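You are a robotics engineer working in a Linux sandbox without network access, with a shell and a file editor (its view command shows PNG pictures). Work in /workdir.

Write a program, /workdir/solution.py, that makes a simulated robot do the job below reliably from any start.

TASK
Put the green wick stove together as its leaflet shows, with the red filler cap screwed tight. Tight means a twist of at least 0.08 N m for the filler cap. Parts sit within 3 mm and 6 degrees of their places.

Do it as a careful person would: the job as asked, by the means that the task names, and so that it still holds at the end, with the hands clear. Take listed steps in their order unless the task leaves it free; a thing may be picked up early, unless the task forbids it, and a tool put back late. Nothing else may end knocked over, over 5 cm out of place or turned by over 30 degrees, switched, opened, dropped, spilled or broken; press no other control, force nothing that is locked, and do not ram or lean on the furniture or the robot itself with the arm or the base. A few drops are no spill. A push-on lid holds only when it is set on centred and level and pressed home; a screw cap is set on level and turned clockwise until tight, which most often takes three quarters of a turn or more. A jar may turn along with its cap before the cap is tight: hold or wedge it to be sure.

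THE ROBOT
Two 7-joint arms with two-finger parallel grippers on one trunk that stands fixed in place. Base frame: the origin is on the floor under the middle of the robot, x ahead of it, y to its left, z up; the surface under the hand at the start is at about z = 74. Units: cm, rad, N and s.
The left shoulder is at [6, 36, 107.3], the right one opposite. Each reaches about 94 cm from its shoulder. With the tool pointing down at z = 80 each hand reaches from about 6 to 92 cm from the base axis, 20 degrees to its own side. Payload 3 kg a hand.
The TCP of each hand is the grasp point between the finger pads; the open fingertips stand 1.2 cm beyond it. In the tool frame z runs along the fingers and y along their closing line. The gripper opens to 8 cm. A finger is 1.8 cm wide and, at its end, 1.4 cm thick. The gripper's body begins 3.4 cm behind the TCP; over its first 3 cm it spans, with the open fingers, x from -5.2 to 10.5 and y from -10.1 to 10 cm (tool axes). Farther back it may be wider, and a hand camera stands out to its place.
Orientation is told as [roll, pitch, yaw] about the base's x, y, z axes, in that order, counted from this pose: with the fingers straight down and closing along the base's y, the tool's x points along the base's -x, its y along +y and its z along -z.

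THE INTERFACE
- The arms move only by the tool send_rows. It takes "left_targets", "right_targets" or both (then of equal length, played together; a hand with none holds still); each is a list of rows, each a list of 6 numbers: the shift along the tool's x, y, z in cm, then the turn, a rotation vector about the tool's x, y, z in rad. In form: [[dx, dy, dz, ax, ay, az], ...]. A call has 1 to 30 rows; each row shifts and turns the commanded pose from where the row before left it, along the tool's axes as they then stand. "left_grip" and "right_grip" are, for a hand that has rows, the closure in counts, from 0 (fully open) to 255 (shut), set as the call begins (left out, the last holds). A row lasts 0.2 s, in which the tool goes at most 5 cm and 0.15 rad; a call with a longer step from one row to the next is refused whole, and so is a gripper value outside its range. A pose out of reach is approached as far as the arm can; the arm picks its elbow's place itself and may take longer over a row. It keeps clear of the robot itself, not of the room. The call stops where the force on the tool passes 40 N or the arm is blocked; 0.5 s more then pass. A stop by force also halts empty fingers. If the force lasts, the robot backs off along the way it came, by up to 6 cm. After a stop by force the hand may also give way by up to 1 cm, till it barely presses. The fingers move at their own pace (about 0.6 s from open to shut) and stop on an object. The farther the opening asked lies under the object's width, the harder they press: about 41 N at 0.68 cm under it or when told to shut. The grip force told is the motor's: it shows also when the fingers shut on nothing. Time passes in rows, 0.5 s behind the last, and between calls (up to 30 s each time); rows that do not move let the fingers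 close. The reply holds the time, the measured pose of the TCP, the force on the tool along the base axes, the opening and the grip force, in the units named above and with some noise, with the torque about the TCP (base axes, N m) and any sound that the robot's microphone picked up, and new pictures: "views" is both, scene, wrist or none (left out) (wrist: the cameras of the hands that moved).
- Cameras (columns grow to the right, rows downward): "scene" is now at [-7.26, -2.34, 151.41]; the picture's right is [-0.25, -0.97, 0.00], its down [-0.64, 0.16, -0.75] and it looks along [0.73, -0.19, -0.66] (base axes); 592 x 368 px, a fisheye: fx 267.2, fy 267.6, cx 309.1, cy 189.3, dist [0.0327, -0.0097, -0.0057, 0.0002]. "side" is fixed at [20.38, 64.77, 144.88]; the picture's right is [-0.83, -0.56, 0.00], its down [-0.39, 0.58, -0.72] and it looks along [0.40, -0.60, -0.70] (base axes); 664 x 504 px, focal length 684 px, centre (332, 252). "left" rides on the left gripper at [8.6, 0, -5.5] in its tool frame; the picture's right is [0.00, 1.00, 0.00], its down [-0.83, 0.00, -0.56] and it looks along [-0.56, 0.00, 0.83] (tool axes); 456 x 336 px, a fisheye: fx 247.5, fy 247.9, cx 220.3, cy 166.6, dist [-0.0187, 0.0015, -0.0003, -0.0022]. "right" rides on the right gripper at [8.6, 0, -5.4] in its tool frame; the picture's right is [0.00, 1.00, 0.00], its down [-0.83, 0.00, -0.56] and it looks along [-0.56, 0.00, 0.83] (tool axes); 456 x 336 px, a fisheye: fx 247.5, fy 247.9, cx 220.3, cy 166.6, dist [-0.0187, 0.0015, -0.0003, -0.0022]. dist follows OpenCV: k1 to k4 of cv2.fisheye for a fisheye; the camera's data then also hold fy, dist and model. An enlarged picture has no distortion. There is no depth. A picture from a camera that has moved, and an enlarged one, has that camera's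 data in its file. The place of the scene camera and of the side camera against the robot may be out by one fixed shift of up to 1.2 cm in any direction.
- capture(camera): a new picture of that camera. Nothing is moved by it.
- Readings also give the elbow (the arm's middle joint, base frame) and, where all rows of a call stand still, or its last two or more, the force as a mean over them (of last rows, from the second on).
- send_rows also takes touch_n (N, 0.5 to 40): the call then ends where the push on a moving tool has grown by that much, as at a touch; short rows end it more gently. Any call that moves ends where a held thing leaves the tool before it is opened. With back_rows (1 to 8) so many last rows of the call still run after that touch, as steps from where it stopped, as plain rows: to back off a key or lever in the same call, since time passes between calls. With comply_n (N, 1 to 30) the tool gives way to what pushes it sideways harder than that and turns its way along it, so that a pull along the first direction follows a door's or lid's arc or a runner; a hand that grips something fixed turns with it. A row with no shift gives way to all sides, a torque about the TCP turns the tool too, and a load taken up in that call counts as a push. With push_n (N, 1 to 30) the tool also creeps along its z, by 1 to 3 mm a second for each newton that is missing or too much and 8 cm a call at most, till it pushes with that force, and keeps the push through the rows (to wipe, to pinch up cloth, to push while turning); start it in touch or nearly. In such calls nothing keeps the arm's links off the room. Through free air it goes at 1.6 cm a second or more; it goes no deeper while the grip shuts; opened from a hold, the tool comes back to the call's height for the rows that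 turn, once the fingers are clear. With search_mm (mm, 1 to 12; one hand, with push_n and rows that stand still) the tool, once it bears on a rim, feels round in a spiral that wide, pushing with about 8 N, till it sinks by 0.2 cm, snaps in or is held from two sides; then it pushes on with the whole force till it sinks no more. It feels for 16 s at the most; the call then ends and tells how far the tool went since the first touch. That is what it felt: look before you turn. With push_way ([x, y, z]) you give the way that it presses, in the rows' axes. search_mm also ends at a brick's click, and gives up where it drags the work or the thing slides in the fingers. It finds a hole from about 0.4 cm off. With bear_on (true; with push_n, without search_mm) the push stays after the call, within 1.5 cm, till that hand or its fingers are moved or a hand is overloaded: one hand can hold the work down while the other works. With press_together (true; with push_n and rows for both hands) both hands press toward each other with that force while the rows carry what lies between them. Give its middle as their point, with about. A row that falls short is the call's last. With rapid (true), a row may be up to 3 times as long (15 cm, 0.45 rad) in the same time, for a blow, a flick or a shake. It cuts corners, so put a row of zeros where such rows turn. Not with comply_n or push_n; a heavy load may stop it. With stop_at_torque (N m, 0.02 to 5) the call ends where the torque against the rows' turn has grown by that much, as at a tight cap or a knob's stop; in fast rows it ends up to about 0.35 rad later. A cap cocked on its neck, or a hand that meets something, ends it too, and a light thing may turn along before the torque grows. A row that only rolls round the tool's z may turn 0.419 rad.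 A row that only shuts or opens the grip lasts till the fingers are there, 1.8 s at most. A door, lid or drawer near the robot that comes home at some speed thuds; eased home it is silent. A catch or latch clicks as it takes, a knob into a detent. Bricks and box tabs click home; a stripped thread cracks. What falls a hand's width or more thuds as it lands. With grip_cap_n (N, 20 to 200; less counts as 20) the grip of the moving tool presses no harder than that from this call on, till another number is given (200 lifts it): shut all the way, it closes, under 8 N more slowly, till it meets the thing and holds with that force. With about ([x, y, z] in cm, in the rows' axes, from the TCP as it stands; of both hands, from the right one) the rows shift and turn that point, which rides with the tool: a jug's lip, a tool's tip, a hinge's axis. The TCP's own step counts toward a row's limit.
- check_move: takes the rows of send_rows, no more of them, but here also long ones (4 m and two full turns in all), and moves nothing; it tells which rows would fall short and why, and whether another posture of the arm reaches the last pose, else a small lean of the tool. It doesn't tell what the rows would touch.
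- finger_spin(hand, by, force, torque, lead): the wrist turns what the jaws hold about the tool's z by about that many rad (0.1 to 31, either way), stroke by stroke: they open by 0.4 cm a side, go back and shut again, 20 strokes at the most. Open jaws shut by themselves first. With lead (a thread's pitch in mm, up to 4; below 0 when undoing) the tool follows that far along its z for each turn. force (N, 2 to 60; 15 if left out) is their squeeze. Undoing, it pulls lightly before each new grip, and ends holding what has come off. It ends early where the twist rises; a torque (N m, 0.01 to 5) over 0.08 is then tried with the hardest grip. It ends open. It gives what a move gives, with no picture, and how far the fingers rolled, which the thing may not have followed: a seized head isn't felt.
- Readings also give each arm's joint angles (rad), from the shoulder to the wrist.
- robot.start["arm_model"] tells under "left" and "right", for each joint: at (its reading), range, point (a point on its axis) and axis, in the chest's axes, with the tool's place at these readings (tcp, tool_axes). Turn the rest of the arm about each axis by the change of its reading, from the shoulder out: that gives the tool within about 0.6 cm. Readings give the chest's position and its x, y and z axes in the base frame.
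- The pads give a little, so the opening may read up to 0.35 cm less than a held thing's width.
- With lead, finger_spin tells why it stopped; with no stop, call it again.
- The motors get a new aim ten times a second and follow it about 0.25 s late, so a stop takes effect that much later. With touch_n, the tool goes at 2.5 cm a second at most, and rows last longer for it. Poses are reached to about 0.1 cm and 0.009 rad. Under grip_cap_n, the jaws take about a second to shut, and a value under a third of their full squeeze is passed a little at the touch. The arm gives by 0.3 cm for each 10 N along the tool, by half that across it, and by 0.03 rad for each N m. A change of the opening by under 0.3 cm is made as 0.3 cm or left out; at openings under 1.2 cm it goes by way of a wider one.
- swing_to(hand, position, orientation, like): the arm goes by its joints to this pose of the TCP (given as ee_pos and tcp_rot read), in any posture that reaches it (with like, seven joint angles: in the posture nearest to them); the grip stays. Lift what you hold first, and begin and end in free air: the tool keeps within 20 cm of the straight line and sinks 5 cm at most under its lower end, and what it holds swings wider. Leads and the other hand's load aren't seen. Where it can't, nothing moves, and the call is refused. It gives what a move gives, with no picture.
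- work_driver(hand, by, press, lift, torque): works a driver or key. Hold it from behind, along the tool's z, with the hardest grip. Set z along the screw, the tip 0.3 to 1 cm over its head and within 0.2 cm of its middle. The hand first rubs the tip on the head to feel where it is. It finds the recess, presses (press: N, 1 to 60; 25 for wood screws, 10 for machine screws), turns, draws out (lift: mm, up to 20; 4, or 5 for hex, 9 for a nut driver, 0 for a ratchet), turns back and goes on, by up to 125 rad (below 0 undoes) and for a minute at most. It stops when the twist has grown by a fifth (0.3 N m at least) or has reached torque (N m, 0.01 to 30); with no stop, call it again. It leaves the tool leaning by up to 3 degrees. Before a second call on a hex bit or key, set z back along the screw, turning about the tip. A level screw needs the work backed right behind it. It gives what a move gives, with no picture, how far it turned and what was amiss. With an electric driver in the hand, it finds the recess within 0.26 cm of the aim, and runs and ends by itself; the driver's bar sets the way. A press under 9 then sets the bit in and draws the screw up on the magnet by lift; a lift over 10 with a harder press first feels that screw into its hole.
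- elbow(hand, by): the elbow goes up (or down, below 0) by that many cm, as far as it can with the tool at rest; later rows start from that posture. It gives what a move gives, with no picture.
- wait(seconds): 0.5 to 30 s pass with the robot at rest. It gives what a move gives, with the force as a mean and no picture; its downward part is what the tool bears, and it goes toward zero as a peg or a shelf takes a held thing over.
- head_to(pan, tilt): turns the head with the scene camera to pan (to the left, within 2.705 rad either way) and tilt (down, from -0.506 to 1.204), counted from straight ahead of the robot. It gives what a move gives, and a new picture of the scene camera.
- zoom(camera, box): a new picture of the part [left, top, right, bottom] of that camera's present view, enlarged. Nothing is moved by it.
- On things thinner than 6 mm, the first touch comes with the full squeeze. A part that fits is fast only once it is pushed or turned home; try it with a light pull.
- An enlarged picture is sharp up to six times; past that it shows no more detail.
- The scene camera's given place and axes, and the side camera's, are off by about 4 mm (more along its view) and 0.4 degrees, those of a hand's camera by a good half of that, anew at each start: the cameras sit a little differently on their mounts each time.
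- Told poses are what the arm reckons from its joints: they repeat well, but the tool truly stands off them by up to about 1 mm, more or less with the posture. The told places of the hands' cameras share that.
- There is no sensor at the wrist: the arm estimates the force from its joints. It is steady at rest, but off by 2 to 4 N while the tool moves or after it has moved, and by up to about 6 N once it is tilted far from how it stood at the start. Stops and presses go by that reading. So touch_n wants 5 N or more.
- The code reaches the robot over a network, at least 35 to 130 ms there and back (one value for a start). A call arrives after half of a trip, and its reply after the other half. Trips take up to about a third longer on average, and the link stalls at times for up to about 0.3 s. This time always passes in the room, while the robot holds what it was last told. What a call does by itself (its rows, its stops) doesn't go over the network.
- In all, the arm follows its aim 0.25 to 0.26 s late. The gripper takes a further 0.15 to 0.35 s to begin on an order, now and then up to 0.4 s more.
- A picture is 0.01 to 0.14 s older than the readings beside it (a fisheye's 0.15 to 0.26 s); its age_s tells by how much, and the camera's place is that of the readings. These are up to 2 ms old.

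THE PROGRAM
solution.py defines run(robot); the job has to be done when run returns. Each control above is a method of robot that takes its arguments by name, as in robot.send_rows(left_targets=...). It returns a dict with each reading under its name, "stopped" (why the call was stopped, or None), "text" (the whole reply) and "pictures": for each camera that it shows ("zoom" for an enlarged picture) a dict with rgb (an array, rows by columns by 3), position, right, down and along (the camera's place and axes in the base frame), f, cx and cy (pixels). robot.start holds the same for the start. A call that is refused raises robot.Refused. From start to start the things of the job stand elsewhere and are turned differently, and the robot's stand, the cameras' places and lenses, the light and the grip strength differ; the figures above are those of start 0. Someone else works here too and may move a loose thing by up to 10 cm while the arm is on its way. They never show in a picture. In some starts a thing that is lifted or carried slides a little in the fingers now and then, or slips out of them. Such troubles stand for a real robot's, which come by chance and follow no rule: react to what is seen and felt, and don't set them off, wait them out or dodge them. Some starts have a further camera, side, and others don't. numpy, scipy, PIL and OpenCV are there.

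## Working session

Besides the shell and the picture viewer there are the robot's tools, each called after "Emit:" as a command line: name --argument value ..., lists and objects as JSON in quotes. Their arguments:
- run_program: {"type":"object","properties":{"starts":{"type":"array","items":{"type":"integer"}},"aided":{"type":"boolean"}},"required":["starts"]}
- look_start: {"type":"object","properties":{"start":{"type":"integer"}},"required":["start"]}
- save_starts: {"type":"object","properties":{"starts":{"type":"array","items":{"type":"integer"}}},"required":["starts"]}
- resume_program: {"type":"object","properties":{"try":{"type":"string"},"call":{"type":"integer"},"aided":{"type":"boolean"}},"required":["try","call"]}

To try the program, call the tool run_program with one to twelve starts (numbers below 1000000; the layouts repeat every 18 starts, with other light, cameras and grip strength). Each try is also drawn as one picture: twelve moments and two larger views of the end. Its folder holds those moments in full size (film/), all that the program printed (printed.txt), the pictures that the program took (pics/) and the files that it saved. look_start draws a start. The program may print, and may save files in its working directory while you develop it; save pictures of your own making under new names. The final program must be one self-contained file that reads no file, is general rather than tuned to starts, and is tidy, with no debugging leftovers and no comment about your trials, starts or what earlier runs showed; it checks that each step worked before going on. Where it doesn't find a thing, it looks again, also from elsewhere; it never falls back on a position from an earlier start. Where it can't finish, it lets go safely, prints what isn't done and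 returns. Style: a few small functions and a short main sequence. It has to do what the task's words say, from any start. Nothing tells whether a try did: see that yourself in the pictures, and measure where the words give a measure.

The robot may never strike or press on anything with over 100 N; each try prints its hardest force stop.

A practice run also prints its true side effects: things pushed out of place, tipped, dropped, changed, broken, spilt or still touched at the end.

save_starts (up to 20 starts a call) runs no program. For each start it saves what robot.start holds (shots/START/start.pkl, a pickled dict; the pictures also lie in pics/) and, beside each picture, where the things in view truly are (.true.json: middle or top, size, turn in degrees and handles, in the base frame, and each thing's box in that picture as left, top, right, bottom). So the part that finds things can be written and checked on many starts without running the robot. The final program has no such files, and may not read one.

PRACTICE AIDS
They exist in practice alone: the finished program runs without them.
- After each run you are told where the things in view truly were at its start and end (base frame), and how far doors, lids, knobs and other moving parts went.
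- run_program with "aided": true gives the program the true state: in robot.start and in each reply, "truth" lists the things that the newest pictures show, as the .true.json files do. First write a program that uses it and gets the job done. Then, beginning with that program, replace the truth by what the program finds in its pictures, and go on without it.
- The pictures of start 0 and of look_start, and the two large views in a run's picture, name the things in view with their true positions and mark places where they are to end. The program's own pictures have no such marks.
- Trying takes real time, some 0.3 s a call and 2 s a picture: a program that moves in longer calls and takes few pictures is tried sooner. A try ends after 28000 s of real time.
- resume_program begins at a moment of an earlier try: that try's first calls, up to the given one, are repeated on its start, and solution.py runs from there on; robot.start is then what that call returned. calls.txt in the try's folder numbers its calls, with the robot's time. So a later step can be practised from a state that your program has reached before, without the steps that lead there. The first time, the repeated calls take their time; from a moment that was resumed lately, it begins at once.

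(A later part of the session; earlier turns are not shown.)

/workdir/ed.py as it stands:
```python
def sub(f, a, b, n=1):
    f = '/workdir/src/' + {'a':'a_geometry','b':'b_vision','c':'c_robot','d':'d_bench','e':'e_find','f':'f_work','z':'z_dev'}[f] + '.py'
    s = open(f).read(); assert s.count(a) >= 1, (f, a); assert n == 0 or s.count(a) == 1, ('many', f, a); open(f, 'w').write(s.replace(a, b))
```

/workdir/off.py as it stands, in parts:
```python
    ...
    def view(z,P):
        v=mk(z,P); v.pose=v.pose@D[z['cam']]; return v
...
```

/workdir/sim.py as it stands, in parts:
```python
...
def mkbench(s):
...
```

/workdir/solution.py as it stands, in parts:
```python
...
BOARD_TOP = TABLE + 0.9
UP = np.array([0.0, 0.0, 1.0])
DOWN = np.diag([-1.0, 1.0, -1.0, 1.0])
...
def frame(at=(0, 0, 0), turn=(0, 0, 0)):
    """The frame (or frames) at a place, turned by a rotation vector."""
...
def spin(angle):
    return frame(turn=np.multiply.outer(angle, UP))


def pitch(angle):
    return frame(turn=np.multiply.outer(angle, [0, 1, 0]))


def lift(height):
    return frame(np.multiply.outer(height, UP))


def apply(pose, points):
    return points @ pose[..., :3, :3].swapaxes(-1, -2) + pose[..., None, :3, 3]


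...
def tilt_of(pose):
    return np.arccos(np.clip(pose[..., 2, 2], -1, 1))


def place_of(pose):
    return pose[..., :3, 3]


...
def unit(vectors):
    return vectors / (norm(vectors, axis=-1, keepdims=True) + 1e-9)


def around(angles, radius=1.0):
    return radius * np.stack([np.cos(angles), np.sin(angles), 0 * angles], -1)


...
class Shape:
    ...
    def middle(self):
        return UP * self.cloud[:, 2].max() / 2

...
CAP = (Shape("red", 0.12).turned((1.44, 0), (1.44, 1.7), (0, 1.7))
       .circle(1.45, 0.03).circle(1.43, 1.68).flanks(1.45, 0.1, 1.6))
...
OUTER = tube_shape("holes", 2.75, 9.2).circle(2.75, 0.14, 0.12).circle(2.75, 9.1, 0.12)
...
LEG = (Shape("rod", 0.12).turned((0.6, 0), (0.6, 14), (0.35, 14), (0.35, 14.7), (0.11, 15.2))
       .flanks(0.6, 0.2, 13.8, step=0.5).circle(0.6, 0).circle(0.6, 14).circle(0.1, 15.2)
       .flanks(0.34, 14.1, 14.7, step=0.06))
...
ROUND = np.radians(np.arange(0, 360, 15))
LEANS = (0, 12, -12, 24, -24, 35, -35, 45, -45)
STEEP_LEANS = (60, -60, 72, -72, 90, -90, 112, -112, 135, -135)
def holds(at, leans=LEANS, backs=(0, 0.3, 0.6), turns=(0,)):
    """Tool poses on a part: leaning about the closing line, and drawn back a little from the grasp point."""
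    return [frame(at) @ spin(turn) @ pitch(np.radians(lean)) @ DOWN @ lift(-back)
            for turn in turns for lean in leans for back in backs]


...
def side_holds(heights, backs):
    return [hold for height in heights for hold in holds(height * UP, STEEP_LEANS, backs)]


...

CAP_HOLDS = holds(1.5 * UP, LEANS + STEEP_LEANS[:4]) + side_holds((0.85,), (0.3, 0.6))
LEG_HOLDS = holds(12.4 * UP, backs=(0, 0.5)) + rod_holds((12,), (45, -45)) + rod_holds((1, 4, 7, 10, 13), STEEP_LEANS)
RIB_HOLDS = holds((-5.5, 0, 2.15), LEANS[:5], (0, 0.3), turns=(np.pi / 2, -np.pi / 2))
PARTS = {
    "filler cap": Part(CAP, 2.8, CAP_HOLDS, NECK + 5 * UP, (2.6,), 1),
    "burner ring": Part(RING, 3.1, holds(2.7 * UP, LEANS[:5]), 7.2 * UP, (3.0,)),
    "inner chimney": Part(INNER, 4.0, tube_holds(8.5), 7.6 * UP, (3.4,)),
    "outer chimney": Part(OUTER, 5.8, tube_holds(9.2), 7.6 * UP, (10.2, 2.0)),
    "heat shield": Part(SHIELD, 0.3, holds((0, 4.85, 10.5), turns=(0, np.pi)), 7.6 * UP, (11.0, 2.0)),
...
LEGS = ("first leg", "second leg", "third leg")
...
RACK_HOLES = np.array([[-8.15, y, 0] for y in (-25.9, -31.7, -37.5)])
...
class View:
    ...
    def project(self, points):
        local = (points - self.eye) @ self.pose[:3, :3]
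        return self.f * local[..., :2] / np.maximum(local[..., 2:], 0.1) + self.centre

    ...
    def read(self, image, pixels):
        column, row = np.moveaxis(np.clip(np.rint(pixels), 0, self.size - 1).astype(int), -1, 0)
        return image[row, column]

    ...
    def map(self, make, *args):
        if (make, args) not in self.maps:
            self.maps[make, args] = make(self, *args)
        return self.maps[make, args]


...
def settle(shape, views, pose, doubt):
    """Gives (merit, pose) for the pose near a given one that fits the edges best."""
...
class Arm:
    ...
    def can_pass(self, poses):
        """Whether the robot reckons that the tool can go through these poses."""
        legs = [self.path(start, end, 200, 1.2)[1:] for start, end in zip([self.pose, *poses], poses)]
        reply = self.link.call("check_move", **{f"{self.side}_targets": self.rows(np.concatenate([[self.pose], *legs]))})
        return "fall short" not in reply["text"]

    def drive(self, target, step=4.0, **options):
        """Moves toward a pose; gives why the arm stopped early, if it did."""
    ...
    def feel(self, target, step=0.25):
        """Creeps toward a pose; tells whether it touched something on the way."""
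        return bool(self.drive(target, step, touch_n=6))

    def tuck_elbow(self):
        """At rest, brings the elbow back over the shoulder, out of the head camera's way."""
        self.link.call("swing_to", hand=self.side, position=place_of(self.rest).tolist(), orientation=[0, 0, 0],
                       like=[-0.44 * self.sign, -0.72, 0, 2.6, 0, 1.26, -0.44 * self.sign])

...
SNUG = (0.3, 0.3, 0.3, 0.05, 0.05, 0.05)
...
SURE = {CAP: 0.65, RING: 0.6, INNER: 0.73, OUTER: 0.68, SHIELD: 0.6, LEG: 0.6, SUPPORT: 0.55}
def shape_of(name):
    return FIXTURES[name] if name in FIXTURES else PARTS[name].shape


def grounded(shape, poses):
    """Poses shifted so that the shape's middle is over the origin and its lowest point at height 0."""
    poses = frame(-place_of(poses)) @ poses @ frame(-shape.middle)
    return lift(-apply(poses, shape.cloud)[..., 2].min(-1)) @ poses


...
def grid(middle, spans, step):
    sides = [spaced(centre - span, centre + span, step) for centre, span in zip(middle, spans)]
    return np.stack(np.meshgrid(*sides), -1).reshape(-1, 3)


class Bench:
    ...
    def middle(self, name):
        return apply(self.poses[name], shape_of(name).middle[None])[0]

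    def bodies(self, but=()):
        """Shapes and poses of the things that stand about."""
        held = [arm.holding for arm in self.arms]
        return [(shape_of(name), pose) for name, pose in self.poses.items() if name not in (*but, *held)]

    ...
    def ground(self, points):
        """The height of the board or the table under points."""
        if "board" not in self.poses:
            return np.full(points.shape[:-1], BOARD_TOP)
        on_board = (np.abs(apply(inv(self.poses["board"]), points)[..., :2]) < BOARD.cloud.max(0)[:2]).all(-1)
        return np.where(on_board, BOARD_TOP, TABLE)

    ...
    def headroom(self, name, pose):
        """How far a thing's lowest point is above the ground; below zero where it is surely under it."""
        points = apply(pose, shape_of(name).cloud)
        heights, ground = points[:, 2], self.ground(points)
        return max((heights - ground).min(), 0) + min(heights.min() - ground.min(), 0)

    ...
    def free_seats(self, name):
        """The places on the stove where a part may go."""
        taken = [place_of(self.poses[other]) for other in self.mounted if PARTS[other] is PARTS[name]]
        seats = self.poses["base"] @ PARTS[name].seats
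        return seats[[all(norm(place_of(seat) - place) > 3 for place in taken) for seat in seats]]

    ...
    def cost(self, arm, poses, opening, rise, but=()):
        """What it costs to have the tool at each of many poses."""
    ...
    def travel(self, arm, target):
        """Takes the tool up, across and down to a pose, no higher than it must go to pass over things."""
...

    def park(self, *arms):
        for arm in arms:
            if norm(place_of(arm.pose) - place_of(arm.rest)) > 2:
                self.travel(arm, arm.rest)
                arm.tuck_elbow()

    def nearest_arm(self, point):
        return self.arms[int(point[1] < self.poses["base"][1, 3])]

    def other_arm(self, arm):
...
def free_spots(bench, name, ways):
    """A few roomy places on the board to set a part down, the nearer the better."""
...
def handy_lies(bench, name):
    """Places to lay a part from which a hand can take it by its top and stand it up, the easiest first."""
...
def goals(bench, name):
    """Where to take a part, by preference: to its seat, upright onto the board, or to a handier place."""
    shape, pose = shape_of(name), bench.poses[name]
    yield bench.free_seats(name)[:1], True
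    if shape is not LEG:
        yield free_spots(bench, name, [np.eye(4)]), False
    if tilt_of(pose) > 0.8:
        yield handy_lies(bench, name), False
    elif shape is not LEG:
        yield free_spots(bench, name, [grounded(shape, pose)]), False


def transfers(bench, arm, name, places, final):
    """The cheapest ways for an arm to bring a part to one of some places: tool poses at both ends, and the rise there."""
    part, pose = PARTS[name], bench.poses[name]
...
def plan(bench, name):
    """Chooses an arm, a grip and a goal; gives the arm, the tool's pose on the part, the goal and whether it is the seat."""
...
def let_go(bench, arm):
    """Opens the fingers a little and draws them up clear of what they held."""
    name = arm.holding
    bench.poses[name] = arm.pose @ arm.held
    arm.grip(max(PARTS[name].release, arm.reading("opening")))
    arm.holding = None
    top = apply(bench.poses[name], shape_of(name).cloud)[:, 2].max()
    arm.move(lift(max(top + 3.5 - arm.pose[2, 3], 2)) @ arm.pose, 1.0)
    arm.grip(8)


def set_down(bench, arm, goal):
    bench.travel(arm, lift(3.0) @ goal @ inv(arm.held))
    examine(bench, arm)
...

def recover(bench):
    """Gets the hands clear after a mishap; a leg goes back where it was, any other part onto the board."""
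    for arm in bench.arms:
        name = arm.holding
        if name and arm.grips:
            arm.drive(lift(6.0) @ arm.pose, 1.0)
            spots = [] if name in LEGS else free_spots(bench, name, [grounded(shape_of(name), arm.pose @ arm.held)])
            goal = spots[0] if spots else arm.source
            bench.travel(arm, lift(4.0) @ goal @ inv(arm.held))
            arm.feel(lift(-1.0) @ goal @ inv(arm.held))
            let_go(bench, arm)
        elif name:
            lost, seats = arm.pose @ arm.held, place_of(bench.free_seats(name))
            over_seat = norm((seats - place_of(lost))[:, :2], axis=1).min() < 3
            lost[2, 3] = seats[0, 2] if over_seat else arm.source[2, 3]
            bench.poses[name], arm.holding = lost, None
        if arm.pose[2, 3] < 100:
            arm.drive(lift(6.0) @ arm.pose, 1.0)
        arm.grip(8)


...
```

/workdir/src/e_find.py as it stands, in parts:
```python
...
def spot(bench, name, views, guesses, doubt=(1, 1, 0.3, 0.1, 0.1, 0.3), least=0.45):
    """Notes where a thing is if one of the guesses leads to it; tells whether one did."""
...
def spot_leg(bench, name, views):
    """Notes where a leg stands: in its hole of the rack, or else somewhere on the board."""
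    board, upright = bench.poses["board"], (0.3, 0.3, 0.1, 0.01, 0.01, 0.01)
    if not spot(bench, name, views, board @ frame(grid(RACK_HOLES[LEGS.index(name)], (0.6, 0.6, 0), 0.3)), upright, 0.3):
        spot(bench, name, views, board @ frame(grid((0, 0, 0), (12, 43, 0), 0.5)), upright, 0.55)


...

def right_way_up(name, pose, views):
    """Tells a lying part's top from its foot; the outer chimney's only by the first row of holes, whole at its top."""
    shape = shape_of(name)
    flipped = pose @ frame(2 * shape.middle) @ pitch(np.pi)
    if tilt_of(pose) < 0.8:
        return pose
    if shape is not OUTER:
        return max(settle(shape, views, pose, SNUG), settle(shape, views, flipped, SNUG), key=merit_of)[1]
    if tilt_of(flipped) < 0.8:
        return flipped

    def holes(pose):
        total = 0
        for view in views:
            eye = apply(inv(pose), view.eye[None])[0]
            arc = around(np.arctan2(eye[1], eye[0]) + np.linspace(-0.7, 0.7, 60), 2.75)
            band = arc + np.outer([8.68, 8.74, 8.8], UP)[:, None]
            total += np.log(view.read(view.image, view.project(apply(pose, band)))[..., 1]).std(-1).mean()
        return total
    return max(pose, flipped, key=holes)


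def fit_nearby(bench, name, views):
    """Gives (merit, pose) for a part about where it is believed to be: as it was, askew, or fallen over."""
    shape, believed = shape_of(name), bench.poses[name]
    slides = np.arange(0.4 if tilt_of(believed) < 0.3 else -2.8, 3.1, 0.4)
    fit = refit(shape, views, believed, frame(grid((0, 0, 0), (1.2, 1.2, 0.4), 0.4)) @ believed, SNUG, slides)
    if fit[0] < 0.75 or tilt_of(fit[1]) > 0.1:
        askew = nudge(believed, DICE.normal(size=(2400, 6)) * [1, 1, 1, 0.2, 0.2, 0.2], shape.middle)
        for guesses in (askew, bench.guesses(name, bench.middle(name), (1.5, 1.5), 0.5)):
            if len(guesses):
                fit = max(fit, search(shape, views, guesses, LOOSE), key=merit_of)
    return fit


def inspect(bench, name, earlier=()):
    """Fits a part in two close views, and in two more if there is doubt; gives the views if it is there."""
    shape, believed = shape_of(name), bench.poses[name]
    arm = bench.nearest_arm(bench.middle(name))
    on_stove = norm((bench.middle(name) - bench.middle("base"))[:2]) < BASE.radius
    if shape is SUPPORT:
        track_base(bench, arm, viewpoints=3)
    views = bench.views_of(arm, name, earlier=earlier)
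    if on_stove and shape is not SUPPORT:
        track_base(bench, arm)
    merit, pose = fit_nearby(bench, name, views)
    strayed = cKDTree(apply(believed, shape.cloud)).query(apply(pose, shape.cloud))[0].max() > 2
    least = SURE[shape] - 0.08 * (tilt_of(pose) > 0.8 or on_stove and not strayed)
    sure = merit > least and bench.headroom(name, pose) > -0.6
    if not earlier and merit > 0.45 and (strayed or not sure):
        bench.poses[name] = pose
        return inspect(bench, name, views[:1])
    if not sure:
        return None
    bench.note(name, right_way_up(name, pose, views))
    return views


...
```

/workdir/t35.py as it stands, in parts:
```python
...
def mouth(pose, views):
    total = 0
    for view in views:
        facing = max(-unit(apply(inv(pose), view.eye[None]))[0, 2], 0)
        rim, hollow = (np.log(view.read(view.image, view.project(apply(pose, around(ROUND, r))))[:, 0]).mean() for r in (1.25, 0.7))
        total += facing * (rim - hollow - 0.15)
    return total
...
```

```bash
cd /workdir; python - <<'EOF'
from ed import sub
# A: posture
sub('c', '''    def tuck_elbow(self):
        """At rest, brings the elbow back over the shoulder, out of the head camera's way."""''', '''    def swing_home(self):
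        """From high up, brings the arm into its resting posture, with the elbow out of the head camera's way."""''')
sub('d', '''                self.travel(arm, arm.rest)
                arm.tuck_elbow()
''', '''                try:
                    self.travel(arm, arm.rest)
                except Trouble:
                    arm.drive(lift(arm.rest[2, 3] - arm.pose[2, 3]) @ arm.pose)
                arm.swing_home()
''')
sub('d', '''    def park(self, *arms):
''', '''    def park(self, *arms):
        """Takes arms to rest; one whose joints don't allow the straight way rises and swings there."""
''')
# B: recovery
sub('f', '''def recover(bench):
    """Gets the hands clear after a mishap; a leg goes back where it was, any other part onto the board."""
    for arm in bench.arms:
        name = arm.holding
        if name and arm.grips:
            arm.drive(lift(6.0) @ arm.pose, 1.0)
            spots = [] if name in LEGS else free_spots(bench, name, [grounded(shape_of(name), arm.pose @ arm.held)])
            goal = spots[0] if spots else arm.source
            bench.travel(arm, lift(4.0) @ goal @ inv(arm.held))
            arm.feel(lift(-1.0) @ goal @ inv(arm.held))
            let_go(bench, arm)
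        elif name:
''', '''def put_away(bench, arm):
    """Sets the held part down where the hand has room; a leg, or what finds no room, goes back where it was."""
    name, part = arm.holding, PARTS[arm.holding]
    way = np.eye(4) if tilt_of(arm.source) < 0.8 else grounded(part.shape, arm.source)
    tools = np.array([*([] if name in LEGS else free_spots(bench, name, spin(ROUND) @ way)), arm.source]) @ inv(arm.held)
    tool = tools[np.append(bench.cost(arm, tools[:-1], part.release, 6.0), 100).argmin()]
    arm.drive(lift(6.0) @ arm.pose, 1.0)
    if not arm.can_pass([lift(6.0) @ tool, tool]):
        bench.park(arm)
    bench.travel(arm, lift(6.0) @ tool)
    arm.feel(lift(-1.0) @ tool)
    let_go(bench, arm)


def recover(bench):
    """Gets the hands empty and clear after a mishap, and the arms into a fresh posture."""
    for arm in bench.arms:
        name = arm.holding
        if name and arm.grips:
            put_away(bench, arm)
        elif name:
''')
sub('f', '''        arm.grip(8)


# ---------------------------------------------------------------- the job''', '''        arm.grip(8)
        bench.park(arm)


# ---------------------------------------------------------------- the job''')
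# C: cap
sub('a', '''CAP_HOLDS = holds(1.5 * UP, LEANS + STEEP_LEANS[:4]) + side_holds((0.85,), (0.3, 0.6))
''', '''CAP_HOLDS = holds(1.5 * UP, LEANS + STEEP_LEANS[:4]) + side_holds((0.85, 0.2), (0.3, 0.6))
''')
sub('f', '''    """Where to take a part, by preference: to its seat, upright onto the board, or to a handier place."""
    shape, pose = shape_of(name), bench.poses[name]
    yield bench.free_seats(name)[:1], True
    if shape is not LEG:
        yield free_spots(bench, name, [np.eye(4)]), False
    if tilt_of(pose) > 0.8:
        yield handy_lies(bench, name), False
''', '''    """Where to take a part, by preference: to its seat, upright onto the board, or to a handier place.

    The cap is too low for the hand to lean far, so it is righted by steps and tips the rest of each by itself.
    """
    shape, pose = shape_of(name), bench.poses[name]
    yield bench.free_seats(name)[:1], True
    if shape is not LEG:
        yield free_spots(bench, name, [np.eye(4)]), False
    if tilt_of(pose) > 0.8:
        if shape is CAP:
            yield free_spots(bench, name, grounded(CAP, spin(ROUND[::4]) @ pitch(tilt_of(pose) - 1.2))), False
        yield handy_lies(bench, name), False
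''')
s=open('/workdir/src/e_find.py').read()
a=s.index('def right_way_up'); b=s.index('def fit_nearby')
s=s[:a]+'''def mouth(pose, view):
    """How much darker than its rim the middle of the cap's foot is, where the foot faces the camera."""
    rings = apply(pose, np.array([around(ROUND, radius) for radius in (1.25, 0.7)]))
    rim, hollow = np.log(view.read(view.image, view.project(rings))[..., 0]).mean(1)
    return max(-unit(apply(inv(pose), view.eye[None]))[0, 2], 0) * (rim - hollow - 0.14)


def top_row(pose, view):
    """How plainly the row of holes shows that is whole only at the outer chimney's top."""
    eye = apply(inv(pose), view.eye[None])[0]
    band = around(np.arctan2(eye[1], eye[0]) + np.linspace(-0.7, 0.7, 60), 2.75) + np.outer([8.68, 8.74, 8.8], UP)[:, None]
    return np.log(view.read(view.image, view.project(apply(pose, band)))[..., 1]).std(-1).mean()


def right_way_up(shape, pose, views):
    """Of a pose and its end-for-end twin, the one that the views bear out."""
    twins = pose, pose @ frame(2 * shape.middle) @ pitch(np.pi)
    if shape is not CAP and min(map(tilt_of, twins)) < 0.8:
        return min(twins, key=tilt_of)
    if shape is CAP or shape is OUTER:
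        return max(twins, key=lambda twin: sum((mouth if shape is CAP else top_row)(twin, view) for view in views))
    return max((settle(shape, views, twin, SNUG) for twin in twins), key=merit_of)[1]


'''+s[b:]
open('/workdir/src/e_find.py','w').write(s)
sub('e', 'right_way_up(name, pose, views))', 'right_way_up(shape, pose, views))')
# D: legs
sub('e', '''    least = SURE[shape] - 0.08 * (tilt_of(pose) > 0.8 or on_stove and not strayed)
    sure = merit > least and bench.headroom(name, pose) > -0.6
''', '''    least = SURE[shape] - 0.08 * (tilt_of(pose) > 0.8 or (on_stove or shape is LEG) and not strayed)
    taken = any(other is shape and norm(apply(place, shape.middle[None]) - apply(pose, shape.middle[None])) < 1.5
                for other, place in bench.bodies(but=(name,)))
    sure = merit > least and bench.headroom(name, pose) > -0.6 and not taken
''')
sub('e', '''        spot(bench, name, views, board @ frame(grid((0, 0, 0), (12, 43, 0), 0.5)), upright, 0.55)
''', '''        places = grid((0, 0, 0), (12, 43, 0), 0.5)
        spot(bench, name, views, board @ frame(places[cKDTree(RACK_HOLES).query(places)[0] > 2.5]), upright, 0.55)
''')
EOF
cat > t36.py <<'EOF'
from sim import *
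for s in (0,3,5,6,9,11,14):
  for tip in (90,180):
    for k in range(2):
        b=mkbench(s); rng=np.random.default_rng([s,k]); n='filler cap'
        p=b.middle(n); b.poses[n]=frame((*p[:2],b.ground(p[None])[0]))@grounded(CAP,spin(rng.uniform(0,6.3))@pitch(np.radians(tip)))
        out=[]
        for i in range(5):
            t=time.time(); w=plan(b,n,goals(b,n))
            if not w: out.append('NO WAY'); break
            arm,grip,goal,final=w; l=lambda p:round(float(np.degrees(tilt_of(p@DOWN))))
            out.append(f'{arm.side[0]}{l(b.poses[n]@grip)}>{l(goal@grip)} g{place_of(grip)[2]:.1f} t{np.degrees(tilt_of(goal)):.0f} {time.time()-t:.0f}s')
            if final: break
            T=np.degrees(tilt_of(goal)); ax=goal[:3,2]; m=apply(goal,CAP.middle[None])[0]
            b.poses[n]=frame((*m[:2],BOARD_TOP))@grounded(CAP,spin(np.arctan2(ax[1],ax[0]))@pitch(0. if T<50 else np.pi/2 if T<120 else np.pi))
        print(s,tip,out,flush=True)
EOF
./mk.sh; python t36.py; cp solution_030.py solution.py
```

```text
ok 0.5 {'filler cap': 79, 'burner ring': 15, 'inner chimney': 79, 'outer chimney': 68, 'heat shield': 54, 'pan support': 20, 'first leg': 65, 'second leg': 65, 'third leg': 65}
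0 90 ['l30>39 g1.1 t21 6s', 'l0>0 g1.8 t0 1s']
0 90 ['l45>24 g1.9 t21 4s', 'l0>0 g1.8 t0 1s']
0 180 ['l45>24 g-0.2 t111 2s', 'l45>24 g1.9 t21 5s', 'l0>0 g1.8 t0 1s']
0 180 ['l45>24 g-0.2 t111 2s', 'l45>24 g1.9 t21 5s', 'l0>0 g1.8 t0 1s']
3 90 ['l30>40 g1.8 t21 5s', 'l0>0 g1.8 t0 1s']
3 90 ['NO WAY']
3 180 ['l45>24 g-0.2 t111 2s', 'l45>25 g1.7 t21 6s', 'l0>0 g1.8 t0 1s']
3 180 ['l45>24 g-0.2 t111 2s', 'l45>25 g1.7 t21 6s', 'l0>0 g1.8 t0 1s']
5 90 ['NO WAY']
5 90 ['NO WAY']
5 180 ['NO WAY']
5 180 ['NO WAY']
6 90 ['l0>0 g0.8 t90 8s', 'l45>24 g1.7 t21 6s', 'l0>0 g1.8 t0 1s']
6 90 ['l0>0 g0.8 t90 9s', 'l45>24 g1.7 t21 6s', 'l0>0 g1.8 t0 1s']
6 180 ['l45>24 g-0.2 t111 1s', 'l0>0 g0.9 t90 8s', 'l45>24 g1.7 t21 6s', 'l0>0 g1.8 t0 1s']
6 180 ['l45>24 g-0.0 t111 1s', 'l0>0 g0.9 t90 8s', 'l45>24 g1.7 t21 6s', 'l0>0 g1.8 t0 1s']
9 90 ['l45>25 g1.9 t21 3s', 'l0>0 g1.8 t0 0s']
9 90 ['l45>25 g1.9 t21 4s', 'l0>0 g1.8 t0 0s']
9 180 ['l45>24 g-0.0 t111 1s', 'l45>25 g1.9 t21 5s', 'l0>0 g1.8 t0 0s']
9 180 ['l45>24 g-0.0 t111 1s', 'l45>25 g1.9 t21 5s', 'l0>0 g1.8 t0 0s']
11 90 ['NO WAY']
11 90 ['NO WAY']
11 180 ['NO WAY']
11 180 ['r45>24 g-0.2 t111 2s', 'r0>0 g0.8 t90 4s', 'r45>24 g1.9 t21 7s', 'r0>0 g1.8 t0 1s']
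14 90 ['l0>0 g0.8 t90 5s', 'r45>24 g1.7 t21 6s', 'l0>0 g1.8 t0 0s']
14 90 ['l0>0 g0.9 t90 6s', 'r45>24 g1.7 t21 6s', 'l0>0 g1.8 t0 0s']
14 180 ['l45>24 g-0.2 t111 2s', 'l0>0 g0.8 t90 7s', 'r45>24 g1.7 t21 6s', 'l0>0 g1.8 t0 0s']
14 180 ['l45>24 g-0.0 t111 2s', 'l0>0 g0.9 t90 7s', 'r45>24 g1.7 t21 6s', 'l0>0 g1.8 t0 0s']
```

```bash
cd /workdir && ls && cat mk.sh && wc -l src/*.py && cat z_drop.py && diff -q solution.py solution_030.py
```

```text
__pycache__
dev.py
ed.py
endcheck.py
geo.py
mc.py
mc2.py
mc3.py
mc4.py
mk.sh
mont.py
off.py
ov.py
pics
rp.py
runs
shots
sim.py
sm.py
solution.py
solution_030.py
src
src_017
src_018
src_024
src_028
src_030
start0
t1.py
t10.py
t11.py
t12.py
t13.py
t14.py
t15.py
t16.py
t17.py
t18.py
t19.py
t2.py
t20.py
t21.py
t22.py
t23.py
t24.py
t25.py
t26.py
t27.py
t28.py
t29.py
t3.py
t30.py
t31.py
t32.py
t33.py
t34.py
t35.py
t36.py
t4.py
t5.py
t6.py
t7.py
t8.py
t9.py
tl.py
vw.py
z_dev_clean.py
z_drop.py
#!/bin/bash
cd /workdir
if [ "$1" = final ]; then cat src/[a-f]_*.py > solution.py; else cat src/[a-z]_*.py > solution.py; fi
python -c "import time;t=time.time();import solution;print('ok',round(time.time()-t,1),{k:len(p.grips) for k,p in solution.PARTS.items()})"
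  312 src/a_geometry.py
  223 src/b_vision.py
  147 src/c_robot.py
  224 src/d_bench.py
  227 src/e_find.py
  408 src/f_work.py
  100 src/z_dev.py
 1641 total
_drive = Arm.drive
def drive(self, target, step=4.0, **k):
    if 'drops' not in _S:
        _S['rng'] = np.random.default_rng(int(self.link.robot.start['pictures']['scene']['rgb'].sum()) + 1)
        _S['drops'] = list(_S['rng'].choice(ORDER, 3, replace=False)); _log('drops', _S['drops'])
    st = [f.name for f in _tb.extract_stack()]
    if self.holding in _S['drops'] and 'travel' in st and 'insert' in st and norm((place_of(target) - place_of(self.pose))[:2]) > 6:
        _S['drops'].remove(self.holding); way = self.path(self.pose, target, 0.5); u = _S['rng'].uniform(0.05, 1)
        _drive(self, way[int(u * (len(way) - 1))], step); self.grip(min(PARTS[self.holding].width + 2, 8)); _log('   test drop', self.holding, f'{u:.2f}', place_of(self.pose @ self.held) - place_of(_S['bench'].poses['base']))
        return 'the held thing left the tool (test)'
    return _drive(self, target, step, **k)
Arm.drive = drive
```

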